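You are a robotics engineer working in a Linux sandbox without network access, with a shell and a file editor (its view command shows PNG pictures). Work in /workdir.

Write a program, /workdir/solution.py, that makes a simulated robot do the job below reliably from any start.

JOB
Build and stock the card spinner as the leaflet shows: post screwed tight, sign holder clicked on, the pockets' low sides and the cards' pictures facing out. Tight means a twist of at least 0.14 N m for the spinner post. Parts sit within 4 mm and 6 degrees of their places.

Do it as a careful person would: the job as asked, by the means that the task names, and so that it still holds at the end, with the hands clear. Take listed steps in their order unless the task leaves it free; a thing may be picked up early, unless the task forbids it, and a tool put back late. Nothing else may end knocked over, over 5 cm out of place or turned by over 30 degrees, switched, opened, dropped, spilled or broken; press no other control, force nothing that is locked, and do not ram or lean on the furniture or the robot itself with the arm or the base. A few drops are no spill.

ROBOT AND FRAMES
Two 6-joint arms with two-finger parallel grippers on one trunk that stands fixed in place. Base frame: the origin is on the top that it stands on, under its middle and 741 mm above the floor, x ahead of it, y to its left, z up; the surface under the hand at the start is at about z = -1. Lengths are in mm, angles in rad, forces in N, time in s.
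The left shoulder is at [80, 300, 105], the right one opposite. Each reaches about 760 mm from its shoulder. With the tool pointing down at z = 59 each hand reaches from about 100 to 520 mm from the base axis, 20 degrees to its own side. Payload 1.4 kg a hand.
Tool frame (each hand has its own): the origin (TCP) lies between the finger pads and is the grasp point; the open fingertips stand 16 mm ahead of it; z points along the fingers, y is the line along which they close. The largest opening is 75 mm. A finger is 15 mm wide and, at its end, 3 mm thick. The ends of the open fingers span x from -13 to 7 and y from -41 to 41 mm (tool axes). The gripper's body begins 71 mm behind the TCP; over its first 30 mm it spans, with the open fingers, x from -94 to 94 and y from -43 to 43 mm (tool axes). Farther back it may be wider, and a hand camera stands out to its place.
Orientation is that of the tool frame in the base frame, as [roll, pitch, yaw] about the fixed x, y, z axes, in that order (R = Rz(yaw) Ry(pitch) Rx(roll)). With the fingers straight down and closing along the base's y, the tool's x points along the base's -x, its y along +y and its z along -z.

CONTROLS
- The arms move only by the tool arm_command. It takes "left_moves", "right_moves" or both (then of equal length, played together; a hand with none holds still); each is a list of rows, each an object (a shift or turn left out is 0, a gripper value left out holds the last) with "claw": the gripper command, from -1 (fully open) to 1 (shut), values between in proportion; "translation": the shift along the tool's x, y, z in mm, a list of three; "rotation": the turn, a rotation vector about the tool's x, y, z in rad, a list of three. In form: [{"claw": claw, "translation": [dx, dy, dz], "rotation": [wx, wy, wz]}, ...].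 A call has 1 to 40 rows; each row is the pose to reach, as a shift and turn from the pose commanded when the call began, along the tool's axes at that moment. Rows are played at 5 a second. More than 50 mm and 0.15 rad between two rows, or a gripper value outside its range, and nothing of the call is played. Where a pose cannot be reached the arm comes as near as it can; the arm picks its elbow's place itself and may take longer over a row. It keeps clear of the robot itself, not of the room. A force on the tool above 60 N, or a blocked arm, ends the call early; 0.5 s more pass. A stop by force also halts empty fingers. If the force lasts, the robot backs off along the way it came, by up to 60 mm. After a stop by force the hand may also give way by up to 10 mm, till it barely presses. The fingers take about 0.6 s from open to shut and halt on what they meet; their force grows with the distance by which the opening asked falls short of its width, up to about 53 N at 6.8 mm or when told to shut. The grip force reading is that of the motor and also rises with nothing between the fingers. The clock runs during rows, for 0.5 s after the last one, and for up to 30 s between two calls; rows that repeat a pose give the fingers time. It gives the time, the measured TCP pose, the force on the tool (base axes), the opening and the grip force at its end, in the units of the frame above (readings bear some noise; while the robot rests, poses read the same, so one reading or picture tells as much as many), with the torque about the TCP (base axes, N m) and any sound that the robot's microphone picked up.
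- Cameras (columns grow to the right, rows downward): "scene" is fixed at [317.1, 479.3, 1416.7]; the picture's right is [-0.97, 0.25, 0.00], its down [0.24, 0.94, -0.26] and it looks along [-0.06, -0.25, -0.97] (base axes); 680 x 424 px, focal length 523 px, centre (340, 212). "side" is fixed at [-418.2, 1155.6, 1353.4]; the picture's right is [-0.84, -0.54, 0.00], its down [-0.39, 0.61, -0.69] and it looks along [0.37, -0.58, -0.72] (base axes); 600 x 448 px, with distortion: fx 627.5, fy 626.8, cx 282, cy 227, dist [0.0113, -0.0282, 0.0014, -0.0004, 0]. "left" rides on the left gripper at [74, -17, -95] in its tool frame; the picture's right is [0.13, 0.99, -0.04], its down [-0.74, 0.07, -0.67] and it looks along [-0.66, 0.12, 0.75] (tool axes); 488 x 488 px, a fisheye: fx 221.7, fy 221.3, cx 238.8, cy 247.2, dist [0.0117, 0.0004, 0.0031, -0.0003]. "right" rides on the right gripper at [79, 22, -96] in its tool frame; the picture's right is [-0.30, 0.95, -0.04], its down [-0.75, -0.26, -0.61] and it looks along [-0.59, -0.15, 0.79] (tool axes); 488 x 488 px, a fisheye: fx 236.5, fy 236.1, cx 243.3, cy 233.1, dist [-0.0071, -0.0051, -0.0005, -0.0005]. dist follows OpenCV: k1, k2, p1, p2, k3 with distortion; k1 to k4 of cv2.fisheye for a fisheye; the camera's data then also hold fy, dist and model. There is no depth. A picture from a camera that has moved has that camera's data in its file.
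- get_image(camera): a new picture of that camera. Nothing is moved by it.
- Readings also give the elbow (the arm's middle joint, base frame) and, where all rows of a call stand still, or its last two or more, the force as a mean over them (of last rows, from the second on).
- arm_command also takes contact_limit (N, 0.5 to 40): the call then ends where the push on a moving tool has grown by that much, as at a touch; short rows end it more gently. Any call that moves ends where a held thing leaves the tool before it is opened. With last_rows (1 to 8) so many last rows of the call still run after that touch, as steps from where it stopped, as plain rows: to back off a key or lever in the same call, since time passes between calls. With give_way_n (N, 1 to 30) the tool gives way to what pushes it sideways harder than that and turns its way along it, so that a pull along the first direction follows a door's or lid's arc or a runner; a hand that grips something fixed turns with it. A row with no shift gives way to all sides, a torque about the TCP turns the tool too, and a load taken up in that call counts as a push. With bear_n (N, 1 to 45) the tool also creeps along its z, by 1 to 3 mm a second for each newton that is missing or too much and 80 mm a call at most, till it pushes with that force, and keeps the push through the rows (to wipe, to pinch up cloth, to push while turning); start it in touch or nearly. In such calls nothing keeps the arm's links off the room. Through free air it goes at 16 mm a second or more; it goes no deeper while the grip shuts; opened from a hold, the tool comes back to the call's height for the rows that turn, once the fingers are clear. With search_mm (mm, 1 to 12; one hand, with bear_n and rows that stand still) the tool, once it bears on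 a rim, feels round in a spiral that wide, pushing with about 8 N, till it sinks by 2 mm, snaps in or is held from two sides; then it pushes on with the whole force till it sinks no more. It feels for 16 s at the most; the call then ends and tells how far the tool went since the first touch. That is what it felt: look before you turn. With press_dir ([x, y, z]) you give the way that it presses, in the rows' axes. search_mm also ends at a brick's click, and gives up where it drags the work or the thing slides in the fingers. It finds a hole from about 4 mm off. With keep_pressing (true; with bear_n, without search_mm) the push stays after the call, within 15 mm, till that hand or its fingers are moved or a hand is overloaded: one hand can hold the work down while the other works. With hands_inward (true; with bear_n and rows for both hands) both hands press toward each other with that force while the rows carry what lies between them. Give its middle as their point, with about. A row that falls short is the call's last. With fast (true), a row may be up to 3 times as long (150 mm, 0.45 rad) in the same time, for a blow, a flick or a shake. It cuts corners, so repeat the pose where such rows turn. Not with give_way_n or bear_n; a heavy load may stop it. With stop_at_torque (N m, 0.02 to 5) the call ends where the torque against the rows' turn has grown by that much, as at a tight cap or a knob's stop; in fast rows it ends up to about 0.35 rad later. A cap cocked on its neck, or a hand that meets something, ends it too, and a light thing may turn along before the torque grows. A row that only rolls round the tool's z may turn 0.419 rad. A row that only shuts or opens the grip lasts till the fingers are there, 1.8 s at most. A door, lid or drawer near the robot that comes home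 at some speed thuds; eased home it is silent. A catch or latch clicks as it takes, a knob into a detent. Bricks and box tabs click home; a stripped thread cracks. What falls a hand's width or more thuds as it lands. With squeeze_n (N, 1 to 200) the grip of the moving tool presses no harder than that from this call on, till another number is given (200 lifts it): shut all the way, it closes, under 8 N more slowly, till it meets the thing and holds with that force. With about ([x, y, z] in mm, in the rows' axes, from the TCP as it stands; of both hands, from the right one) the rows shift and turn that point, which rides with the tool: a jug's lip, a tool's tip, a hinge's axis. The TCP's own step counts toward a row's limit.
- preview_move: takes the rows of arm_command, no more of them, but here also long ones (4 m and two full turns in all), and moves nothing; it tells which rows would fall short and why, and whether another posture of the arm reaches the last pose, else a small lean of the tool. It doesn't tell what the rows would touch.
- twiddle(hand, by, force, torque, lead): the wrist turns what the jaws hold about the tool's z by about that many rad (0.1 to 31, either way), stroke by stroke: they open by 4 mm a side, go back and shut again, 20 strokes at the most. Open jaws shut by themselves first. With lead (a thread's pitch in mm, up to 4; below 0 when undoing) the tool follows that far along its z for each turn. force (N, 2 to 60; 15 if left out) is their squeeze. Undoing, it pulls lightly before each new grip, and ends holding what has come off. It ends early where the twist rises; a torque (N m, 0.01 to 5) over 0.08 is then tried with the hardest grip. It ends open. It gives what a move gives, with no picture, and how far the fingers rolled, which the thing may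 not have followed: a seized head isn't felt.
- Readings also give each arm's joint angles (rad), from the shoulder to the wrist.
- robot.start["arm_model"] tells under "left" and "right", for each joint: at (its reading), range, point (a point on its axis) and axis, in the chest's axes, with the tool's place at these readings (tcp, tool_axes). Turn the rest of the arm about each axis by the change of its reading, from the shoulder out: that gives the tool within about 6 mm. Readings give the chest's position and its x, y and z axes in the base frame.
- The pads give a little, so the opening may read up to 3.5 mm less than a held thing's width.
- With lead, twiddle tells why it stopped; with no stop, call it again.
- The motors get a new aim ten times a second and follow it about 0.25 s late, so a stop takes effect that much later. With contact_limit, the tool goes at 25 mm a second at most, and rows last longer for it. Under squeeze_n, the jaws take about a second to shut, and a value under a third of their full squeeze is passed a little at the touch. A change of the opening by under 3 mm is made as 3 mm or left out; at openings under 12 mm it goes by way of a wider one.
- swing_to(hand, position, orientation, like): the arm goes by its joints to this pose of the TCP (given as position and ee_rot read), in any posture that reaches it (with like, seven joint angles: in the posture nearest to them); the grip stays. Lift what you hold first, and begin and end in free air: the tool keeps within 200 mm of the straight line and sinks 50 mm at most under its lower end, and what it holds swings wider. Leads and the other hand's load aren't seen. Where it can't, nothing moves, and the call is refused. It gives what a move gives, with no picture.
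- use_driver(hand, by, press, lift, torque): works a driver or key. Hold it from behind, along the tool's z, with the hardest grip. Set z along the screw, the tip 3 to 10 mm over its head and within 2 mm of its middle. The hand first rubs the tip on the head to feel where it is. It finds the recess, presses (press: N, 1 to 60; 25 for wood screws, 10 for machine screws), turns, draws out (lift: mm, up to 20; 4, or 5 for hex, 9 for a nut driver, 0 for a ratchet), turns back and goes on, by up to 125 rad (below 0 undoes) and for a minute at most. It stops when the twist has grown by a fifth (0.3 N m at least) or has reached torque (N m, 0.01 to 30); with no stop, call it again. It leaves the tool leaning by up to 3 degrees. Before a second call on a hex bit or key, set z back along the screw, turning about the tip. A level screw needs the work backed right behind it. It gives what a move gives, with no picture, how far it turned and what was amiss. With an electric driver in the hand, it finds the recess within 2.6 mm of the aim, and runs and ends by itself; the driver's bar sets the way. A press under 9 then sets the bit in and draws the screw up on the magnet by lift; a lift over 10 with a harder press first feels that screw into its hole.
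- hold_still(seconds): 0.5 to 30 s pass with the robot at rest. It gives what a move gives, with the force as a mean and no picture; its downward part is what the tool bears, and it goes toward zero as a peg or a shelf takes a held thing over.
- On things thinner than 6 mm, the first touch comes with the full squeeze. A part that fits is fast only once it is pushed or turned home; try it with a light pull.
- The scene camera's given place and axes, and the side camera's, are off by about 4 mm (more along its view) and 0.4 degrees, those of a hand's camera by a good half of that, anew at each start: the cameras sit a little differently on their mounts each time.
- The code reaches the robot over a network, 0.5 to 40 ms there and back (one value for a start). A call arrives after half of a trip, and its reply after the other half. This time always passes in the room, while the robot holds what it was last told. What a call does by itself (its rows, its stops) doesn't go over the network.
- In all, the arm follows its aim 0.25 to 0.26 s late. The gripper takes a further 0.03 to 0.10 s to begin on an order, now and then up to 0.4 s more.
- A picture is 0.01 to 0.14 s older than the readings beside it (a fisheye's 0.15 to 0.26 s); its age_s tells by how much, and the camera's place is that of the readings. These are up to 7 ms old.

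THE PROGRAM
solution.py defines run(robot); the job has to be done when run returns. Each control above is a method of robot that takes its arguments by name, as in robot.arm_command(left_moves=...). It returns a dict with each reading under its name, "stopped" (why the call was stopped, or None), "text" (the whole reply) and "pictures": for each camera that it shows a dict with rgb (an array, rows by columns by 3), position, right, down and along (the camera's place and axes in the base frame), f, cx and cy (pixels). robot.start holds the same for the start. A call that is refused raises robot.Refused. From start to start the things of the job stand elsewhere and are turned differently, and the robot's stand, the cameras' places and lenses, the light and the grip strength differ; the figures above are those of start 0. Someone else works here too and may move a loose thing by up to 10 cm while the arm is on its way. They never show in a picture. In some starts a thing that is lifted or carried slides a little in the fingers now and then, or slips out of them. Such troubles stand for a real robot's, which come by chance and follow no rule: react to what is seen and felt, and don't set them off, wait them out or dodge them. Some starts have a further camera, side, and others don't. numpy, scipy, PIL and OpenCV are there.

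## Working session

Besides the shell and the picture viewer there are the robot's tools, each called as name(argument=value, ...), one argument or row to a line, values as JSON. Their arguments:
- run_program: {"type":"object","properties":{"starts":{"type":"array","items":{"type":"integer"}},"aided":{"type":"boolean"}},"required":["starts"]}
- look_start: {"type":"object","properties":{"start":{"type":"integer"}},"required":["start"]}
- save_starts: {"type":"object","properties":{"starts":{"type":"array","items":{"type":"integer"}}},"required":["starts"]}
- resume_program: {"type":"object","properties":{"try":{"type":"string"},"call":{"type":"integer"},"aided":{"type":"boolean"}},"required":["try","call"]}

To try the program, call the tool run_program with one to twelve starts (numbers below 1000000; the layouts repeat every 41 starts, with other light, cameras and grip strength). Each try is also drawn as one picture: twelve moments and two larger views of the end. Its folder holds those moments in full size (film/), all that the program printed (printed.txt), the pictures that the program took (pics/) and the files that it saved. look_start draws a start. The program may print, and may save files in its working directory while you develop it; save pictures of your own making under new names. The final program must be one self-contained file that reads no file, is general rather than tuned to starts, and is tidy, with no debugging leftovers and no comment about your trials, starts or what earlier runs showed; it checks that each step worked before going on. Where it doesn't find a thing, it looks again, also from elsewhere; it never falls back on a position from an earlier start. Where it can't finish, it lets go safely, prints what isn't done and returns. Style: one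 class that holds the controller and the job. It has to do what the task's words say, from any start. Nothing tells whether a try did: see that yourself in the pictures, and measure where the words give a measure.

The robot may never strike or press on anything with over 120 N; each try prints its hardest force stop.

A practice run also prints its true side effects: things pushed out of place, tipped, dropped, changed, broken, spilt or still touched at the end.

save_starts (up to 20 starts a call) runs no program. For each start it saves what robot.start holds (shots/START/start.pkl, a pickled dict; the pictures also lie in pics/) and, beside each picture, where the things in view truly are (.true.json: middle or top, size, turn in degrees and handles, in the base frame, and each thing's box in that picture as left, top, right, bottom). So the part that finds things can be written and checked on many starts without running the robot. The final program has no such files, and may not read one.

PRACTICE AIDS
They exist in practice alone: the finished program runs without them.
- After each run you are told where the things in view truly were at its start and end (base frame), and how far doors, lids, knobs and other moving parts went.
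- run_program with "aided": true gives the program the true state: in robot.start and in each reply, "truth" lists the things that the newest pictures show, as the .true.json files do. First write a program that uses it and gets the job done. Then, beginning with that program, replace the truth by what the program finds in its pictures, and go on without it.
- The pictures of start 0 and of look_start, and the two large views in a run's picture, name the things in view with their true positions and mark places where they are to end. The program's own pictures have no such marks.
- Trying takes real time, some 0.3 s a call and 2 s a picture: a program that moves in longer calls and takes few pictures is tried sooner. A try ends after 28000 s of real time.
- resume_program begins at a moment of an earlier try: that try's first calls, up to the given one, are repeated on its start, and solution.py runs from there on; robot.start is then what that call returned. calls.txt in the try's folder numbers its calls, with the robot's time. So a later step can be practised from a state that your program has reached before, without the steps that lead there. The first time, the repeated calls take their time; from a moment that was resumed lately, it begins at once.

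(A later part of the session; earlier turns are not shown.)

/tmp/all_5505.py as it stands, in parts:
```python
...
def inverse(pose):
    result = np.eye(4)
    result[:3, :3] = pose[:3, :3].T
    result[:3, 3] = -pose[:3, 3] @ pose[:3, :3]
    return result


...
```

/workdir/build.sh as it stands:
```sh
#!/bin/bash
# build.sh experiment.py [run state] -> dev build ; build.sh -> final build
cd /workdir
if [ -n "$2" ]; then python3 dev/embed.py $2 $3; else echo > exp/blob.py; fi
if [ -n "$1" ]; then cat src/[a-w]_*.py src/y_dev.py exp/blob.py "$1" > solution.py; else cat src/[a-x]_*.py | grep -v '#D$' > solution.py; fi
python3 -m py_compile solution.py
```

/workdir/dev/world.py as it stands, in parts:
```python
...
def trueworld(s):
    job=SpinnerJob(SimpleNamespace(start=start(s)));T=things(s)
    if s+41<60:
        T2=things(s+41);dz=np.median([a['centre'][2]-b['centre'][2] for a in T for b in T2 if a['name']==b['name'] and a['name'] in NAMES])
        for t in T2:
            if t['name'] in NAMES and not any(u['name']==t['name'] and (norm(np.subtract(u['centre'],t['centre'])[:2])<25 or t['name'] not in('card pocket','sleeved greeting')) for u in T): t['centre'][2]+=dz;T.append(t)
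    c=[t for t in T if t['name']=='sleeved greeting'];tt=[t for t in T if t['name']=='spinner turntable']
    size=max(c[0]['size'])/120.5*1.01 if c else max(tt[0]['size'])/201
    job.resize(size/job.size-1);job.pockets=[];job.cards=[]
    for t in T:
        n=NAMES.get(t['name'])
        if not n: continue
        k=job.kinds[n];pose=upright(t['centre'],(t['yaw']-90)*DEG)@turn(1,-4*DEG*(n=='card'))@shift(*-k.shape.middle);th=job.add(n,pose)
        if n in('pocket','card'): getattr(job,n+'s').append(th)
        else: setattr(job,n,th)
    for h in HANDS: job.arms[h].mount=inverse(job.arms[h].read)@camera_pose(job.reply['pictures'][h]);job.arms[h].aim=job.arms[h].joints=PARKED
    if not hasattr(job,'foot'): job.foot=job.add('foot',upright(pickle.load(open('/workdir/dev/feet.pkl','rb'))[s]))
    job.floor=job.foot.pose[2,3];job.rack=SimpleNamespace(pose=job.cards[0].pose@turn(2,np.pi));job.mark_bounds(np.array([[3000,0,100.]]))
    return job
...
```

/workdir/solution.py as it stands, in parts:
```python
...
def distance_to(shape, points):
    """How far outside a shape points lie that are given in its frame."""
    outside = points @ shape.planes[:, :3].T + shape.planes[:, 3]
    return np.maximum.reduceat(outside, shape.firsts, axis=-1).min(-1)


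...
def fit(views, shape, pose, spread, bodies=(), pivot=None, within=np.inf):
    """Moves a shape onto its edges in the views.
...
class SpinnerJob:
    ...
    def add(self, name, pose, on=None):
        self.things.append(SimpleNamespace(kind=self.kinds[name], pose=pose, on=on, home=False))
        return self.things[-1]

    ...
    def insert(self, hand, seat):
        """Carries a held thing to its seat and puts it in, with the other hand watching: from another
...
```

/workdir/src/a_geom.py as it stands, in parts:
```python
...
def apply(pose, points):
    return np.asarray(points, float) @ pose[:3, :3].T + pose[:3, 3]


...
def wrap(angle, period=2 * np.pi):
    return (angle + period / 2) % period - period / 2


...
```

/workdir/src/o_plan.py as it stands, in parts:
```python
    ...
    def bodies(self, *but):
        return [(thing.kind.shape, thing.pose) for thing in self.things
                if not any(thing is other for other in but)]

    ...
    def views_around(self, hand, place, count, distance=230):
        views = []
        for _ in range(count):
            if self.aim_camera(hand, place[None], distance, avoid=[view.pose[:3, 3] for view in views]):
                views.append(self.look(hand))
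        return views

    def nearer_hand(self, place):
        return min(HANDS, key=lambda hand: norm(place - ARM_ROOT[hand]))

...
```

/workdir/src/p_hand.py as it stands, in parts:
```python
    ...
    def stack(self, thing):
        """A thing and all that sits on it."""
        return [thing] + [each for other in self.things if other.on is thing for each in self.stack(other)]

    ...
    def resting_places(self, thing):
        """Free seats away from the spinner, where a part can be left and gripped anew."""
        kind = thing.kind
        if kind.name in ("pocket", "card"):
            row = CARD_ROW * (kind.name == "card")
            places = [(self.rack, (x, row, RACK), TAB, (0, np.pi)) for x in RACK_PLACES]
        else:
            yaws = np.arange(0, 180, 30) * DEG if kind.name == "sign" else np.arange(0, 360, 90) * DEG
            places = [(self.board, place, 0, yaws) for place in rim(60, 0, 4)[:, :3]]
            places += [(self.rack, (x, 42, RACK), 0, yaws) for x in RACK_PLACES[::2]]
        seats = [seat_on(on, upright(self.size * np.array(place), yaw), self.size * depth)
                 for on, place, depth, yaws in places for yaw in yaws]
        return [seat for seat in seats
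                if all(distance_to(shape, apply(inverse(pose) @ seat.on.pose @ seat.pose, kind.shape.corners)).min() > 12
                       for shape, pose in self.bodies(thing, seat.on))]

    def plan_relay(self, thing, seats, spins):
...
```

```bash
cd /workdir; ./build.sh; wc solution.py; awk 'length>120{print FILENAME": "FNR": "length}' solution.py | wc -l; python3 -m pyflakes solution.py 2>&1 | head; python3 - <<'E'
import ast,re,collections
s=open('/workdir/solution.py').read();t=ast.parse(s)
words=collections.Counter(re.findall(r'[A-Za-z_]\w*',s))
names=set()
for n in ast.walk(t):
    if isinstance(n,(ast.FunctionDef,ast.ClassDef)): names.add(n.name)
    if isinstance(n,ast.Name) and isinstance(n.ctx,ast.Store): names.add(n.id)
    if isinstance(n,ast.Attribute) and isinstance(n.ctx,ast.Store): names.add(n.attr)
    if isinstance(n,ast.alias): names.add(n.asname or n.name)
    if isinstance(n,ast.arg): names.add(n.arg)
print('once',[n for n in names if words[n]<2])
for f in ast.walk(t):
    if isinstance(f,ast.FunctionDef):
        st={n.id for n in ast.walk(f) if isinstance(n,ast.Name) and isinstance(n.ctx,ast.Store)}|{a.arg for a in f.args.args}
        ld={n.id for n in ast.walk(f) if isinstance(n,ast.Name) and isinstance(n.ctx,ast.Load)}
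        if st-ld-{'_','self'}: print(f.name,st-ld-{'_','self'})
import builtins
ld={n.id for n in ast.walk(t) if isinstance(n,ast.Name) and isinstance(n.ctx,ast.Load)}
print('undefined',ld-names-set(dir(builtins)))
used=ld|{n.attr for n in ast.walk(t) if isinstance(n,ast.Attribute) and isinstance(n.ctx,ast.Load)}
print('unused',[n for n in names if n not in used])
E
cat src/a_geom.py
```

```text
  2071  13711 113036 solution.py
4
python3.13: No module named pyflakes
once ['wrap', '__init__']
undefined {'trouble', 'mishap'}
unused ['wrap', '_', '__init__']
"""Builds and stocks a card spinner with two soft arms and their hand cameras.

Lengths are in mm and angles in rad; a pose is a 4 x 4 matrix in the base frame.
"""
import contextlib
import itertools
import operator
from types import SimpleNamespace

import cv2
import numpy as np
from numpy.linalg import inv as inverse
from scipy.sparse import csr_matrix
from scipy.spatial import ConvexHull, KDTree
from scipy.spatial.distance import cdist
from scipy.spatial.transform import Rotation

DEG = np.pi / 180
HANDS = ("left", "right")
UP = np.array([0.0, 0.0, 1.0])


# ---------------------------------------------------------------------------- poses

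def shift(x=0.0, y=0.0, z=0.0):
    pose = np.eye(4)
    pose[:3, 3] = x, y, z
    return pose


def turn(axis, angle):
    """A turn about the x (0), y (1) or z (2) axis."""
    i, j = (axis + 1) % 3, (axis + 2) % 3
    pose = np.eye(4)
    pose[i, i] = pose[j, j] = np.cos(angle)
    pose[j, i] = np.sin(angle)
    pose[i, j] = -pose[j, i]
    return pose


def to_pose(vector):
    """The pose for a shift and a rotation vector, six numbers in all."""
    pose = shift(*vector[:3])
    pose[:3, :3] = cv2.Rodrigues(np.array(vector[3:6], float))[0]
    return pose


def to_vector(pose):
    return np.r_[pose[:3, 3], Rotation.from_matrix(pose[:3, :3]).as_rotvec()]


def apply(pose, points):
    return np.asarray(points, float) @ pose[:3, :3].T + pose[:3, 3]


def difference(goal, pose):
    """The shift and turn, in base axes, that take pose to goal."""
    return np.r_[goal[:3, 3] - pose[:3, 3], to_vector(goal @ inverse(pose))[3:]]


def nudged(pose, vector):
    """The pose shifted, and turned about its own origin, along the base axes."""
    result = to_pose(np.r_[0, 0, 0, vector[3:6]]) @ pose
    result[:3, 3] = pose[:3, 3] + vector[:3]
    return result


def heading(pose):
    return np.arctan2(pose[1, 0], pose[0, 0])


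def lean(pose):
    return np.arccos(np.clip(pose[2, 2], -1, 1))


def upright(place, yaw=0.0):
    return shift(*place) @ turn(2, yaw)


def righted(pose):
    """The pose stood upright, unless it clearly leans."""
    return upright(pose[:3, 3], heading(pose)) if lean(pose) < 2 * DEG else pose


def hand_pose(place, yaw, pitch):
    """A tool pose whose fingers point down, and by the pitch toward the yaw's direction."""
    return upright(place, yaw) @ turn(1, np.pi - pitch)


def wrap(angle, period=2 * np.pi):
    return (angle + period / 2) % period - period / 2


def norm(vectors):
    return np.linalg.norm(vectors, axis=-1)


def unit(vectors):
    return vectors / (norm(vectors)[..., None] + 1e-12)


def eased(rows):
    """The parts of a way that are done after each row, at a speed that would take so many rows."""
    speeds = np.r_[0.4, 0.8, np.ones(int(rows) - 1), 0.6, 0.2] if rows >= 1.3 else np.array([0.7, 0.3])
    return speeds.cumsum() / speeds.sum()


# ---------------------------------------------------------------------------- arms

ARM_ROOT = {"left": np.array([60.0, 300.0, 105.0]), "right": np.array([60.0, -300.0, 105.0])}
SHOULDER, UPPER_ARM, FOREARM, WRIST = 20.0, 264.0, (245.0, 60.0), 74.0
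LINKS = [(2, shift(SHOULDER)), (1, shift(z=UPPER_ARM)), (1, shift(FOREARM[0], 0, FOREARM[1])),
         (1, shift(WRIST)), (2, shift()), (0, turn(1, np.pi / 2) @ shift(44.0, 0, 166.3))]
JOINT_LOW = np.array([-2.0, -1.3, -1.3, -1.5, -1.35, -2.04])
JOINT_HIGH = np.array([2.0, 2.0, 1.45, 1.52, 1.35, 2.04])
LINK_MASS = np.array([0.0, 1.47, 0.98, 0.47, 0.4, 0.7])
JOINT_SAG = np.array([0.05, 0.045, 0.06, 0.27, 0.83, 0.3]) * DEG    # per N m, unseen by the motors
FIRST_JOINT_PLAY = 0.13 * DEG
STIFFNESS = np.array([80.0, 80.0, 80.0, 10.0, 10.0, 10.0])    # N m per rad
PAD = 8.0    # how far the middle of the pads lies ahead of the tool's origin
HOME = np.array([0.0, 0.45, -0.3, 1.42, 0.0, 0.0])


def chain(hand, joints):
    """The joints' places and axes, and the tool's pose."""
    pose, places, axes = shift(*ARM_ROOT[hand]), [], []
    for (axis, link), angle in zip(LINKS, joints):
        places.append(pose[:3, 3])
        axes.append(pose[:3, axis])
        pose = pose @ turn(axis, angle) @ link
    return np.array(places), np.array(axes), pose


def forward(hand, joints):
    return chain(hand, joints)[2]


def solve(hand, pose):
    """The joint angles for a tool pose; beyond its length the arm stretches toward it."""
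    wrist = pose @ inverse(LINKS[5][1])
    x, y, z = wrist[:3, 3] - ARM_ROOT[hand]
    swing = np.arctan2(y, x)
    axes = turn(2, -swing) @ wrist
    pitch = np.arctan2(-axes[2, 0], axes[0, 0])
    out, up = np.hypot(x, y) - SHOULDER - WRIST * np.cos(pitch), z + WRIST * np.sin(pitch)
    span = np.hypot(out, up)
    cosine = (UPPER_ARM ** 2 + span ** 2 - np.hypot(*FOREARM) ** 2) / (2 * UPPER_ARM * span)
    upper = np.arctan2(out, up) - np.arccos(min(cosine, 0.998))
    fore = (np.arctan2(UPPER_ARM * np.cos(upper) - up, out - UPPER_ARM * np.sin(upper))
            + np.arctan2(FOREARM[1], FOREARM[0]))
    return np.array([swing, upper, fore - upper, pitch - fore,
                     np.arcsin(np.clip(axes[1, 0], -1, 1)), np.arctan2(-axes[1, 2], axes[1, 1])])


def swivelled(tool, angle):
    """A tool pose turned about the line between its pads."""
    return tool @ shift(z=PAD) @ turn(1, angle) @ shift(z=-PAD)


def joint_room(joints):
    """The angle left to the nearest joint end, or to a stretched elbow; negative out of reach."""
    return min(np.minimum(joints - JOINT_LOW, JOINT_HIGH - joints).min(), (joints[2] + 1.03) / 2)


def give(hand, joints, way=-UP):
    """How far the motors give way to each newton that hangs on the pads, or pushes them another way."""
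    places, axes, tool = chain(hand, joints)
    return (np.cross(apply(tool, PAD * UP) - places, way) * axes).sum(1) / 1000 / STIFFNESS


def sag(hand, joints, load=0.0):
    """How far the joints bend, beyond the motors, under the arm's weight and a load (N) in the hand."""
    places, axes, tool = chain(hand, joints)
    middles = np.vstack([(places[:-1] + places[1:]) / 2, places[5] + 80 * tool[:3, 2], tool[:3, 3]])
    masses = np.r_[LINK_MASS, load / 9.81]
    moment = np.cumsum((middles * masses[:, None])[::-1], 0)[:0:-1]
    lever = moment - np.cumsum(masses[::-1])[:0:-1, None] * places
    return JOINT_SAG * 9.81e-3 * (lever[:, 0] * axes[:, 1] - lever[:, 1] * axes[:, 0])


# ---------------------------------------------------------------------------- cameras

def camera_pose(picture):
    left, _, right = np.linalg.svd(np.array([picture[k] for k in ("right", "down", "along")]).T)
    pose = shift(*picture["position"])
    pose[:3, :3] = left @ right
    return pose


def lens_of(picture):
    dist = np.array(picture.get("dist", np.zeros(5)), float)
    fisheye = picture.get("model") == "fisheye"
    return SimpleNamespace(focal=np.array([picture["f"], picture.get("fy", picture["f"])]),
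                           centre=np.array([picture["cx"], picture["cy"]]), fisheye=fisheye,
                           radial=np.r_[dist[::-1] if fisheye else dist[[4, 1, 0]], 1.0])


def project(lens, points):
    """The pixels of points given in the camera's frame."""
    off_axis = norm(points[..., :2]) + 1e-9
    if lens.fisheye:
        radius = np.arctan2(off_axis, points[..., 2])
    else:
        radius = off_axis / np.maximum(points[..., 2], 1e-3)
    radius = radius * np.polyval(lens.radial, np.minimum(radius, 1.3) ** 2)
    return points[..., :2] * (radius / off_axis)[..., None] * lens.focal + lens.centre


def sight_lines(lens, pixels):
    """The unit directions, in the camera's frame, of pixels."""
    plane = (np.asarray(pixels, float) - lens.centre) / lens.focal
    radius = bent = norm(plane) + 1e-9
    for _ in range(6):
        radius = bent / np.polyval(lens.radial, np.minimum(radius, 1.3) ** 2)
    angle = radius if lens.fisheye else np.arctan(radius)
    return np.concatenate([plane * (np.sin(angle) / bent)[..., None], np.cos(angle)[..., None]], -1)


def match_views(views):
    """Sight lines to the same features in two views: the views' indices and both directions."""
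    sift, found, rows = cv2.SIFT_create(contrastThreshold=0.015, enable_precise_upscale=True), [], []
    for view in views:
        keys, looks = sift.detectAndCompute(cv2.cvtColor(view.rgb, cv2.COLOR_RGB2GRAY), None)
        found.append((np.array([key.pt for key in keys]), np.sqrt(looks / looks.sum(1)[:, None])))
    for i, j in itertools.combinations(range(len(views)), 2):
        unlike = np.sqrt(np.maximum(2 - 2 * found[i][1] @ found[j][1].T, 0))
        best, nearest = unlike.argmin(1), np.partition(unlike, 1, axis=1)
        here, there = found[i][0], found[j][0][best]
        good = ((nearest[:, 0] < 0.72 * nearest[:, 1]) & (norm(here - there) > 5)
                & (unlike.argmin(0)[best] == np.arange(len(best))))
        rows.append(np.hstack([np.tile([i, j], (good.sum(), 1)),
                               sight_lines(views[i].lens, here[good]),
                               sight_lines(views[j].lens, there[good])]))
    rows = np.vstack(rows)
    return rows[:, 0].astype(int), rows[:, 1].astype(int), rows[:, 2:5], rows[:, 5:8]


def sight_line_misses(cameras, matches):
    """By what angle matched sight lines miss each other, and its slopes by both cameras' poses."""
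    i, j, here, there = matches
    a = np.einsum("nij,nj->ni", cameras[i, :3, :3], here)
    b = np.einsum("nij,nj->ni", cameras[j, :3, :3], there)
    between = cameras[j, :3, 3] - cameras[i, :3, 3]
    normal, by_a, by_b = np.cross(a, b), np.cross(b, between), np.cross(between, a)
    size = np.hypot(norm(by_a), norm(by_b))[:, None] + 1e-6
    misses = (normal * between).sum(1)[:, None] / size
    a_slope = by_a - misses / size * np.cross(by_b, between)
    b_slope = by_b - misses / size * np.cross(between, by_a)
    apart = normal - misses / size * (np.cross(by_a, b) + np.cross(a, by_b))
    return misses[:, 0], np.hstack([-apart, np.cross(a, a_slope), apart, np.cross(b, b_slope)]) / size


def arm_error(hand, values):
    """An arm's errors: of its joints, of its root's place and of its camera's mount."""
    drift = difference(forward(hand, HOME + values[:6]), forward(hand, HOME))[:3] * [1, 0, 1]
    return SimpleNamespace(joints=values[:6], root=shift(*values[6:9] - drift), mount=values[9:15])


def true_pose(hand, joints, error):
    return error.root @ forward(hand, joints + error.joints)


def calibrate(views, matches):
    """Both arms' errors, such that their views agree."""
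    count = len(views)
    arm_spread = np.r_[np.array([0.4, 0.4, 0.5, 3, 2, 2]) * DEG, 3, 0.3, 3, 2, 2, 4, [0.2 * DEG] * 3]
    spread = np.r_[np.tile(arm_spread, 2), np.tile([0.4] * 3 + [0.07 * DEG] * 3, count)]

    def errors(values):
        return {hand: arm_error(hand, own) for hand, own in zip(HANDS, values[:30].reshape(2, 15))}

    def cameras(values):
        error = errors(values)
        return np.array([nudged(true_pose(view.hand, view.joints, error[view.hand])
                                @ nudged(view.mount, error[view.hand].mount), own)
                         for view, own in zip(views, values[30:].reshape(-1, 6))])

    values = np.zeros(len(spread))
    columns = np.hstack([6 * index[:, None] + np.arange(6) for index in matches[:2]]).ravel()
    for tolerance in np.r_[np.geomspace(0.05, 0.0015, 14), np.full(6, 0.0015)]:
        poses = cameras(values)
        misses, slopes = sight_line_misses(poses, matches)
        weights = tolerance / (tolerance ** 2 + misses ** 2 / 4)
        by_pose = csr_matrix(((slopes * weights[:, None]).ravel(), columns,
                              12 * np.arange(len(misses) + 1)), (len(misses), 6 * count))
        by_arm = [np.ravel([difference(*pair) for pair in zip(cameras(values + step), poses)]) / 1e-4
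                  for step in 1e-4 * np.eye(len(values))[:30]]
        by_value = np.vstack([by_arm, np.eye(6 * count)])
        values -= np.linalg.solve(by_value @ (by_pose.T @ by_pose) @ by_value.T + np.diag(spread ** -2),
                                  by_value @ (by_pose.T @ (weights * misses)) + values / spread ** 2)
    return errors(values)
```

```bash
cd /workdir; sed -n 150,210p src/n_ctrl.py | grep -v '#D$'; sed -n 1,318p src/o_plan.py | grep -v '#D$'; cat src/x_run.py; awk 'length>120{print FNR": "$0}' solution.py
```

```text
    def move_fingers(self, hand, gap, squeeze=200):
        self.play(hand, [self.arms[hand].aim] * 4, gap, press=0, squeeze_n=squeeze)

    # ------------------------------------------------------------------------ looking

    def look(self, hand):
        """A view through a hand's camera, once the arm has come to rest."""
        self.note(self.robot.hold_still(seconds=0.5))
        picture = self.robot.get_image(camera=hand)["pictures"][hand]
        view = SimpleNamespace(hand=hand, rgb=np.array(picture["rgb"]), lens=lens_of(picture),
                               mount=inverse(self.arms[hand].read) @ camera_pose(picture),
                               joints=self.bent(hand),
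                               stance={each: (self.bent(each), self.arms[each].gap) for each in HANDS})
        return self.situate(prepare(view))

    def situate(self, view):
        """Works out where a view was taken from, and where the arms were."""
        arm = self.arms[view.hand]
        arm.mount = nudged(view.mount, arm.error.mount)
        view.pose = true_pose(view.hand, view.joints, arm.error) @ arm.mount
        pads = itertools.product((-20, -15, -10), view.stance[view.hand][1] * np.array([-0.5, 0.5]),
                                 (-25, -30, -35, -40))
        view.finger_pixels = project(view.lens, apply(inverse(arm.mount), list(pads)))
        view.robot = []
        for hand, (joints, gap) in view.stance.items():
            error = self.arms[hand].error
            view.robot += arm_bodies(hand, joints + error.joints, gap, error.root)
        return view

    def calibrate(self, views):
        """Finds the arms' errors from views, and the places of the room that these show."""
        matches = match_views(views)
        errors = calibrate(views, matches)
        for hand in HANDS:
            self.arms[hand].error = errors[hand]
        for view in views:
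            self.situate(view)
        return point_cloud(views, matches)

    def overlook(self):
        """Raises both hands and takes views of the whole top."""
        for hand, arm in self.arms.items():
            raised = solve(hand, nudged(arm.read, np.r_[0, 0, 45, -0.14 * chain(hand, arm.joints)[1][1]]))
            self.follow(hand, [np.minimum(raised, JOINT_HIGH), np.r_[arm.joints[0], REST[1:]]], gap=OPEN)
        for hand in HANDS:
            self.follow(hand, [REST])
            self.aim_afresh(hand)
        views = []
        for hand in HANDS:
            for posture in OVERLOOKS:
                self.follow(hand, [posture * MIRROR[hand]])
                views.append(self.look(hand))
        return views

    # ------------------------------------------------------------------------ keeping clear

    def bodies(self, *but):
        return [(thing.kind.shape, thing.pose) for thing in self.things
                if not any(thing is other for other in but)]

    def balls(self, hand, joints, gap):
        """The middles and radii of balls that fill an arm, and of points on what it holds."""
        arm = self.arms[hand]
        bent = joints + self.sag(hand, joints)
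        middles, radii = arm_balls(hand, bent + arm.error.joints, gap, arm.mount)
        load = np.zeros((0, 3))
        if arm.held:
            load = apply(true_pose(hand, bent, arm.error) @ arm.in_hand, arm.held.kind.shape.edges[::3, :3])
        return np.vstack([apply(arm.error.root, middles), load]), np.r_[radii, np.zeros(len(load))]

    def space_of(self, hand):
        """The balls that fill a resting arm."""
        arm = self.arms[hand]
        if arm.space[0] is not arm.aim:
            middles, radii = self.balls(hand, arm.aim, OPEN)
            arm.space = arm.aim, middles[(radii > 6) | (radii == 0)], radii[(radii > 6) | (radii == 0)]
        return arm.space[1:]

    def clearance(self, hand, joints, gap=None, touching=()):
        """The least distance from an arm and its load to all else. The fingers and the load may
        meet the things that they are touching."""
        arm = self.arms[hand]
        middles, radii = self.balls(hand, joints, arm.gap if gap is None else gap)
        bulky = np.arange(len(radii)) < np.count_nonzero(radii) - 2 * len(FINGER_BALLS)
        local = apply(inverse(self.zone.pose), middles[2:])[:, :2]
        others, their_radii = self.space_of(OTHER[hand])
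        own = self_clearance(hand, middles, radii)
        if own < 45:    # the robot guards itself too, by its motors' angles
            own = min(own, self_clearance(hand, *arm_balls(hand, joints, OPEN, arm.mount)))
        gaps = [(middles[:, 2] - radii - self.floor - np.where(bulky, 25, -25 if touching else 8))[2:],
                np.minimum(local - self.zone.low, self.zone.high - local).min(1) - radii[2:],
                self.clutter.query(middles, distance_upper_bound=100)[0] - radii - 14,
                (cdist(middles, others) - their_radii).min(1) - radii - 30, own,
                (middles[LINK_BALLS - 2] - ARM_ROOT[hand]) @ turn(2, joints[0])[:3, 0] - 35]    # wrist to first axis
        middles, radii, bulky = middles[1:], radii[1:], bulky[1:]    # the shoulder stays where it is
        for each in self.things:
            shape, local = each.kind.shape, apply(inverse(each.pose), middles)
            near = norm(local - shape.middle) < shape.reach + radii + 30
            if any(each is touched for touched in touching):
                near &= bulky
            if each is not arm.held and near.any():
                gaps.append(distance_to(shape, local[near]) - radii[near])
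        return min(each.min() for each in gaps)

    def route(self, hand, goal):
        """Postures by which an arm gets to a goal, clear of everything."""
        start = self.arms[hand].aim
        ends = [(forward(hand, joints)[:3, 3], self.clearance(hand, joints)) for joints in (start, goal)]

        def clear(a, b, margin):
            count = int(abs(a - b).max() / 0.025) + 2
            for joints in self.rng.permutation(np.linspace(a, b, count)):
                place = forward(hand, joints)[:3, 3]
                need = min([margin] + [min(room, 6) - 2 + norm(place - end) / 10 for end, room in ends])
                if self.clearance(hand, joints) < need:
                    return False
            return True

        def escapes(joints):
            pose = forward(hand, joints)
            ways = [shift(z=up) @ pose @ shift(z=-back) for up, back in ((40, 0), (0, 50), (60, 40), (120, 0))]
            ways = [np.minimum(solve(hand, way), JOINT_HIGH) for way in ways]
            ways += [joints - [0, lift, bend, 0, 0, 0] for lift, bend in ((0.15, 0.1), (0.3, 0), (0.3, 0.25))]
            ways += [np.r_[joints[0], PARKED[1:4], joints[4:]], np.r_[joints[0], PARKED[1:]]]
            ways += list(joints + self.rng.normal(size=(8, 6)) * 0.2 - [0, 0.2, 0, 0, 0, 0])
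            return [way for way in ways if joint_room(way) >= 0]

        for margin in (25, 15, 7):
            if clear(start, goal, margin):
                return [goal]
            outs, ins = ([end] + [way for way in escapes(end) if clear(end, way, margin)]
                         for end in (start, goal))
            pairs = sorted(itertools.product(outs, ins),
                           key=lambda pair: norm(np.diff([start, *pair, goal], axis=0)).sum())
            for out, back in pairs:
                if clear(out, back, margin):
                    return [way for way in (out, back) if way is not start and way is not goal] + [goal]
        # Failing that, these ways branch out at random till two of them meet.
        trees = [[ways[:1]] + [[ways[0], way] for way in ways[1:]] for ways in (outs, ins)]
        for side in [0, 1] * 250:
            path = trees[side][self.rng.integers(len(trees[side]))]
            way = path[-1] + self.rng.normal(size=6) * self.rng.choice([0.04, 0.15]) - [0, 0.05, 0, 0, 0, 0]
            if joint_room(way) >= 0 and clear(path[-1], way, 7):
                trees[side].append(path + [way])
                other = min(trees[1 - side], key=lambda each: norm(each[-1] - way))
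                if clear(way, other[-1], 7):
                    return (path + [way] + other[::-1])[::1 - 2 * side][1:]
        return None

    def travel(self, hand, goal, gap=None):
        """Goes to a posture by a clear route; tells whether it got there."""
        arm, postures = self.arms[hand], self.route(hand, goal)
        arm.bias = np.zeros(3)
        return bool(postures) and self.follow(hand, postures, 0.7 if arm.held else 1.0, gap=gap)

    def berth(self, hand):
        """An arm's raised posture, swung as far aside as there is room."""
        postures = [(PARKED + [swing, 0, 0, 0, 0, 0]) * MIRROR[hand] for swing in (0.9, 0.6, 0.3)]
        return next((joints for joints in postures if self.clearance(hand, joints, OPEN) > 28), PARKED)

    def park(self, hand):
        """Takes an arm up and out of the way."""
        berth = self.berth(hand)
        if norm(self.arms[hand].aim - berth) > 0.05:
            self.travel(hand, berth)

    # ------------------------------------------------------------------------ finding the parts

    def viewpoints(self, hand, points, distance, bodies, avoid=(), height=0.8):
        """Postures from which a hand's camera sees points, the best first: near the distance and
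        the height (an angle), and from other directions than the eyes to avoid."""
        target, mount, options = np.mean(points, 0), self.arms[hand].mount, []
        lows, highs = (0.8, -np.pi, 0.2, -0.6, -0.2, -0.9), (2.4, np.pi, 1.45, 0.6, 0.25, 0.9)
        for far, yaw, rise, pan, tilt, roll in self.rng.uniform(lows, highs, (2500, 6)):
            look = hand_pose(target, yaw, np.pi / 2 - rise) @ shift(z=-far * distance)
            tool = look @ turn(2, roll) @ turn(0, 0.6 * pan) @ turn(1, 0.22 + tilt) @ shift(*-mount[:3, 3])
            joints = self.motors(hand, tool)
            if joint_room(joints) > 0.02:
                apart = min([1.1] + [norm(unit(eye - target) + look[:3, 2]) for eye in avoid])
                options.append((abs(np.log(far)) + 0.5 * abs(rise - height) - apart, joints, look[:3, 3]))
        other = self.arms[OTHER[hand]]
        bodies = bodies + arm_bodies(OTHER[hand], other.aim + other.error.joints, other.gap, other.error.root)
        clear = ((cost + 2 * hidden(points, eye, bodies).mean(), joints)
                 for cost, joints, eye in sorted(options, key=FIRST) if self.clearance(hand, joints, OPEN) > 30)
        return [joints for _, joints in sorted(itertools.islice(clear, 80), key=FIRST)]

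    def aim_camera(self, hand, points, distance, bodies=(), avoid=(), height=0.8):
        """Moves a hand's camera to see points; tells whether it could."""
        postures = self.viewpoints(hand, points, distance, list(bodies), avoid, height)
        return any(self.travel(hand, joints, OPEN) for joints in postures[:3])

    def views_around(self, hand, place, count, distance=230):
        views = []
        for _ in range(count):
            if self.aim_camera(hand, place[None], distance, avoid=[view.pose[:3, 3] for view in views]):
                views.append(self.look(hand))
        return views

    def nearer_hand(self, place):
        return min(HANDS, key=lambda hand: norm(place - ARM_ROOT[hand]))

    def seek(self, kind, views, bodies, centre, extent, growth=0.0, least=0.17):
        """The fit of the likeliest thing of a kind around a place, if the views show one clearly enough."""
        best, best_score, turning = None, least, 0.08 * (len(kind.yaws) * len(kind.attitudes) > 1)
        for pose, response in likely_poses(views, kind, bodies, centre, extent):
            for attitude in kind.attitudes if 0.75 * np.sqrt(response) > best_score else ():
                leaning = 0.07 * (lean(attitude) > DEG)
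                found = fit(views, kind.shape, pose @ attitude, [3, 3, 5, leaning, leaning, turning, growth], bodies, pose)
                score = found.share * np.sqrt(response) * (1 - leaning)
                if score > best_score and found.share > least + 0.13:
                    best, best_score = found, score
        return best

    def discover(self, name, views, beside=None, growth=0.0):
        """Adds the thing of a kind that the views show, beside another thing or else anywhere;
        takes further views if they show none."""
        areas = [(beside.pose[:3, 3], (200, 200))] if beside else []
        for attempt, least in enumerate((0.17, 0.14, 0.11)):
            for area in areas + [(np.r_[TOP_MIDDLE, self.floor + 4], TOP_EXTENT)]:
                if found := self.seek(self.kinds[name], views, self.bodies(), *area, growth, least):
                    self.resize(found.growth)
                    return self.add(name, righted(found.pose))
            for hand in HANDS:
                for posture in OVERLOOKS[attempt::3]:
                    self.follow(hand, [REST, (0.7 * posture + 0.3 * REST) * MIRROR[hand]])
                    views.append(self.look(hand))
                self.follow(hand, [REST])
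        raise RuntimeError(f"the {name} was not found")

    def add(self, name, pose, on=None):
        self.things.append(SimpleNamespace(kind=self.kinds[name], pose=pose, on=on, home=False))
        return self.things[-1]

    def resize(self, growth):
        if abs(growth) > 1e-4:
            self.size *= 1 + growth
            self.kinds = kit(self.size)
            for thing in self.things:
                thing.kind = self.kinds[thing.kind.name]

    def relocate(self, thing, pose):
        """Gives a thing a new pose; what sits on it goes along."""
        for other in self.things:
            if other.on is thing:
                self.relocate(other, pose @ inverse(thing.pose) @ other.pose)
        thing.pose = pose

    def measure(self, thing, views, spread, poses=None, pivot=None, merit=lambda found: found.share):
        """The best fit of a thing in the nearest views, starting from its pose or from several."""
        views = sorted(views, key=lambda view: norm(view.pose[:3, 3] - thing.pose[:3, 3]))[:14]
        found = [fit(views, thing.kind.shape, pose, spread, self.bodies(thing), pivot)
                 for pose in poses or [thing.pose]]
        return max(found, key=merit)

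    def ground(self, thing, views):
        """Measures a loose, upright thing afresh as standing on the top or the board, if it nearly does."""
        drops = thing.pose[2, 3] - np.array([self.floor, self.board.pose[2, 3]])
        poses = [shift(z=-drop) @ thing.pose for drop in drops if abs(drop) < 5]
        if poses and lean(thing.pose) < DEG:
            thing.pose = self.measure(thing, views, [1.5, 1.5, 0, 0, 0, 0, 0], poses).pose
        return thing

    def mark_bounds(self, cloud):
        """Notes the clutter around the parts, and the zone that the arms keep to, clear of walls."""
        cloud = cloud[cloud[:, 2] > self.floor + 28]
        for shape, pose in self.bodies():
            cloud = cloud[distance_to(shape, apply(inverse(pose), cloud)) > 22]
        cloud = cloud[np.unique((cloud / 6).round(), axis=0, return_index=True)[1]]
        company = KDTree(cloud).query_ball_point(cloud, 70, return_length=True)
        self.clutter = KDTree(cloud[company > (cloud[:, 2] - self.floor) / 25])    # lone high points are mismatches
        back = inverse(self.rack.pose)
        corners = np.vstack([apply(back @ pose, shape.corners) for shape, pose in self.bodies()])[:, :2]
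        arms = np.vstack([apply(back, self.balls(hand, joints, OPEN)[0][:LINK_BALLS])
                          for hand in HANDS for joints in (REST, PARKED)])[:, :2]
        self.zone = SimpleNamespace(pose=self.rack.pose,
                                    low=np.minimum(corners.min(0) - [400, 290], arms.min(0) - 95),
                                    high=np.maximum(corners.max(0) + [200, 290], arms.max(0) + 95))

    def level(self, views):
        """Rights the frame that the arms are calibrated in, till most things stand upright in it,
        and measures them afresh. Gives that turn."""
        for thing in self.things:
            thing.pose = self.measure(thing, views, [3, 3, 3, 0.02, 0.02, 0.02, 0]).pose
        up = unit(np.median([thing.pose[:3, 2] for thing in self.things], 0))
        righting = nudged(self.foot.pose, np.r_[0, 0, 0, np.cross(up, UP)]) @ inverse(self.foot.pose)
        for arm in self.arms.values():
            arm.error.root = righting @ arm.error.root
        for view in views:
            self.situate(view)
        for thing in self.things:
            thing.pose = righted(righting @ thing.pose)
            thing.pose = self.measure(thing, views, [1.5, 1.5, 1.5, 0, 0, 0.01, 0]).pose
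        return righting

    def survey(self):
        """Calibrates the arms and finds all the parts, first from afar and then from near by."""
        views = self.overlook()
        cloud = self.calibrate(views)
        self.turntable = self.discover("turntable", views, growth=0.04)
        self.foot = self.discover("foot", views)
        self.floor = self.foot.pose[2, 3]
        self.rack = self.discover("full rack", views)
        if (inverse(self.rack.pose) @ self.foot.pose)[1, 3] < 0:    # its cards stand away from the foot
            self.rack.pose = self.rack.pose @ turn(2, np.pi)
        self.post = self.discover("post", views)
        self.mark_bounds(cloud)
        sights = [self.post.pose[:3, 3], self.foot.pose[:3, 3], apply(self.rack.pose, [0, CARD_ROW / 2, 0])]
        self.floor += 70    # till the low parts are known too
        for hand in HANDS:
            for place in sights:
                far = norm(place - ARM_ROOT[hand])
                count = 3 if hand == self.nearer_hand(place) else 2 if far < 650 else 1
                views += self.views_around(hand, place + 40 * UP, count)
            self.park(hand)
        cloud = self.calibrate(views)
        self.resize(self.measure(self.turntable, views, [3, 3, 3, 0.01, 0.01, 0.02, 0.01]).growth)
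        cloud = apply(self.level(views), cloud)
        self.floor = self.foot.pose[2, 3]
        self.board = SimpleNamespace(kind=SimpleNamespace(name="board"), on=None,
                                     pose=shift(*self.turntable.pose[:2, 3], self.post.pose[2, 3]))
        self.holder, self.bearing, self.sign = (self.ground(self.discover(name, views, self.post), views)
                                                for name in ("holder", "bearing", "sign"))
        self.take_stock(views)
        self.mark_bounds(cloud)
        for card in self.cards:
            self.find_picture(card, views)

    def take_stock(self, views):
        """Measures each card in the rack, and each pocket and which way it faces."""
        self.rack.kind = self.kinds["rack"]
        self.pockets, self.cards = (
            [self.add(name, self.rack.pose @ shift(*self.size * np.array([x, y, RACK])), self.rack)
             for x in RACK_PLACES] for name, y in (("pocket", 0), ("card", CARD_ROW)))
        for card in self.cards * 2:
            stand = upright(card.pose[:3, 3], heading(self.rack.pose))
            leans = [stand @ turn(1, angle * DEG) for angle in (-4, 0, 4)]
            card.pose = self.measure(card, views, [1, 1, 0.3, 0, 0.02, 0.01, 0], leans).pose
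        for pocket in self.pockets:
            ways = [pocket.pose, pocket.pose @ turn(2, np.pi)]
            pocket.pose = self.measure(pocket, views, [0.7, 0.7, 0.3, 0, 0, 0.01, 0], ways).pose

    def find_picture(self, card, views):
        """Turns a card's pose so that it faces the way that its picture does, which has a greeting over it.
        While the views leave that in doubt, further ones are taken from either side."""
        across, up = np.meshgrid(np.linspace(-24, 24, 33), np.linspace(CARD - 31, CARD - 5, 19))
        patch = apply(card.pose, self.size * np.dstack([0 * up, across, up]))
        middle, (front, edgewise) = patch.mean((0, 1)), card.pose[:3, :2].T

        def vote(view):
            way = view.pose[:3, 3] - middle
            seen, printed = print_seen(view, patch, (abs(across) < 17) & (up < CARD - 17), self.bodies(card))
            weight = seen ** 2 * max(0, abs(unit(way) @ front) - 0.15) * (250 / max(norm(way), 200)) ** 4
            return weight * np.sign(way @ front) * printed

        votes, nearer = sum(map(vote, views)), self.nearer_hand(middle)
        for hand, side in itertools.product((nearer, OTHER[nearer]), (front, -front)):
            avoid = [middle + 200 * way for way in (edgewise, -edgewise, UP, -side)]
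            if abs(votes) < 1.5 and self.aim_camera(hand, patch[0, ::16] + 3 * side, 170, self.bodies(), avoid):
                views.append(self.look(hand))
                votes += vote(views[-1])
                self.park(hand)
        card.pose = card.pose @ turn(2, np.pi * (votes < 0))



def run(robot):
    job = SpinnerJob(robot)
    try:
        job.survey()
    except (RuntimeError, robot.Refused) as trouble:
        print(f"Nothing is done: {trouble}.")
        return
    job.build()
1165:                 found = fit(views, kind.shape, pose @ attitude, [3, 3, 5, leaning, leaning, turning, growth], bodies, pose)
1338:         mark = self.turntable if self.turntable.on is root else max(self.stack(root), key=lambda part: bool(part.kind.colour))
1346:                     views += self.views_around(hand, place, 3 if hand == self.nearer_hand(place) else 1, 190 + extent[0] / 2)
1473:                 if all(distance_to(shape, apply(inverse(pose) @ seat.on.pose @ seat.pose, kind.shape.corners)).min() > 12
```

```bash
cd /workdir; cat > /tmp/e.py <<'E'
import sys; sys.path.insert(0,'/workdir/dev'); from ed import *
W='''def wrap(angle, period=2 * np.pi):
    return (angle + period / 2) % period - period / 2


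'''
sub('a_geom.py',W,'''def wrap(angle, period=2 * np.pi): return (angle + period / 2) % period - period / 2  #D
''')
sub('o_plan.py','''                found = fit(views, kind.shape, pose @ attitude, [3, 3, 5, leaning, leaning, turning, growth], bodies, pose)
''','''                spread = [3, 3, 5, leaning, leaning, turning, growth]
                found = fit(views, kind.shape, pose @ attitude, spread, bodies, pose)
''')
sub('o_plan.py','''        mark = self.turntable if self.turntable.on is root else max(self.stack(root), key=lambda part: bool(part.kind.colour))
''','''        mark = max(self.stack(root), key=lambda part: (part is self.turntable, bool(part.kind.colour)))
''')
sub('o_plan.py','''                    views += self.views_around(hand, place, 3 if hand == self.nearer_hand(place) else 1, 190 + extent[0] / 2)
''','''                    count = 3 if hand == self.nearer_hand(place) else 1
                    views += self.views_around(hand, place, count, 190 + extent[0] / 2)
''')
sub('p_hand.py','''        return [seat for seat in seats
                if all(distance_to(shape, apply(inverse(pose) @ seat.on.pose @ seat.pose, kind.shape.corners)).min() > 12
                       for shape, pose in self.bodies(thing, seat.on))]
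''','''
        def is_free(seat):
            corners = apply(seat.on.pose @ seat.pose, kind.shape.corners)
            return all(distance_to(shape, apply(inverse(pose), corners)).min() > 12
                       for shape, pose in self.bodies(thing, seat.on))

        return list(filter(is_free, seats))
''')
E
python3 /tmp/e.py; ./build.sh; awk 'length>120{print FNR": "$0}' solution.py; ./build.sh exp/e10.py; df -h /workdir | tail -1; for s in 526 527 528 529 530 531 532; do echo -n "$s:$((s%41)) "; done; ls runs | grep -E "^0(59|6)" | sed 's/.*start//' | awk '{print $1%41}' | sort -n | uniq | tr '\n' ' '
```

```text
/dev/vda        252G   13G   69G  16% /
526:34 527:35 528:36 529:37 530:38 531:39 532:40 0 1 2 3 4 5 6 7 8 9 10 11 12 13 14 15 16 17 18 19 20 21 22 23 24 25 26 27 28 29 30 31 32 33 34 36 37 39 40 
```

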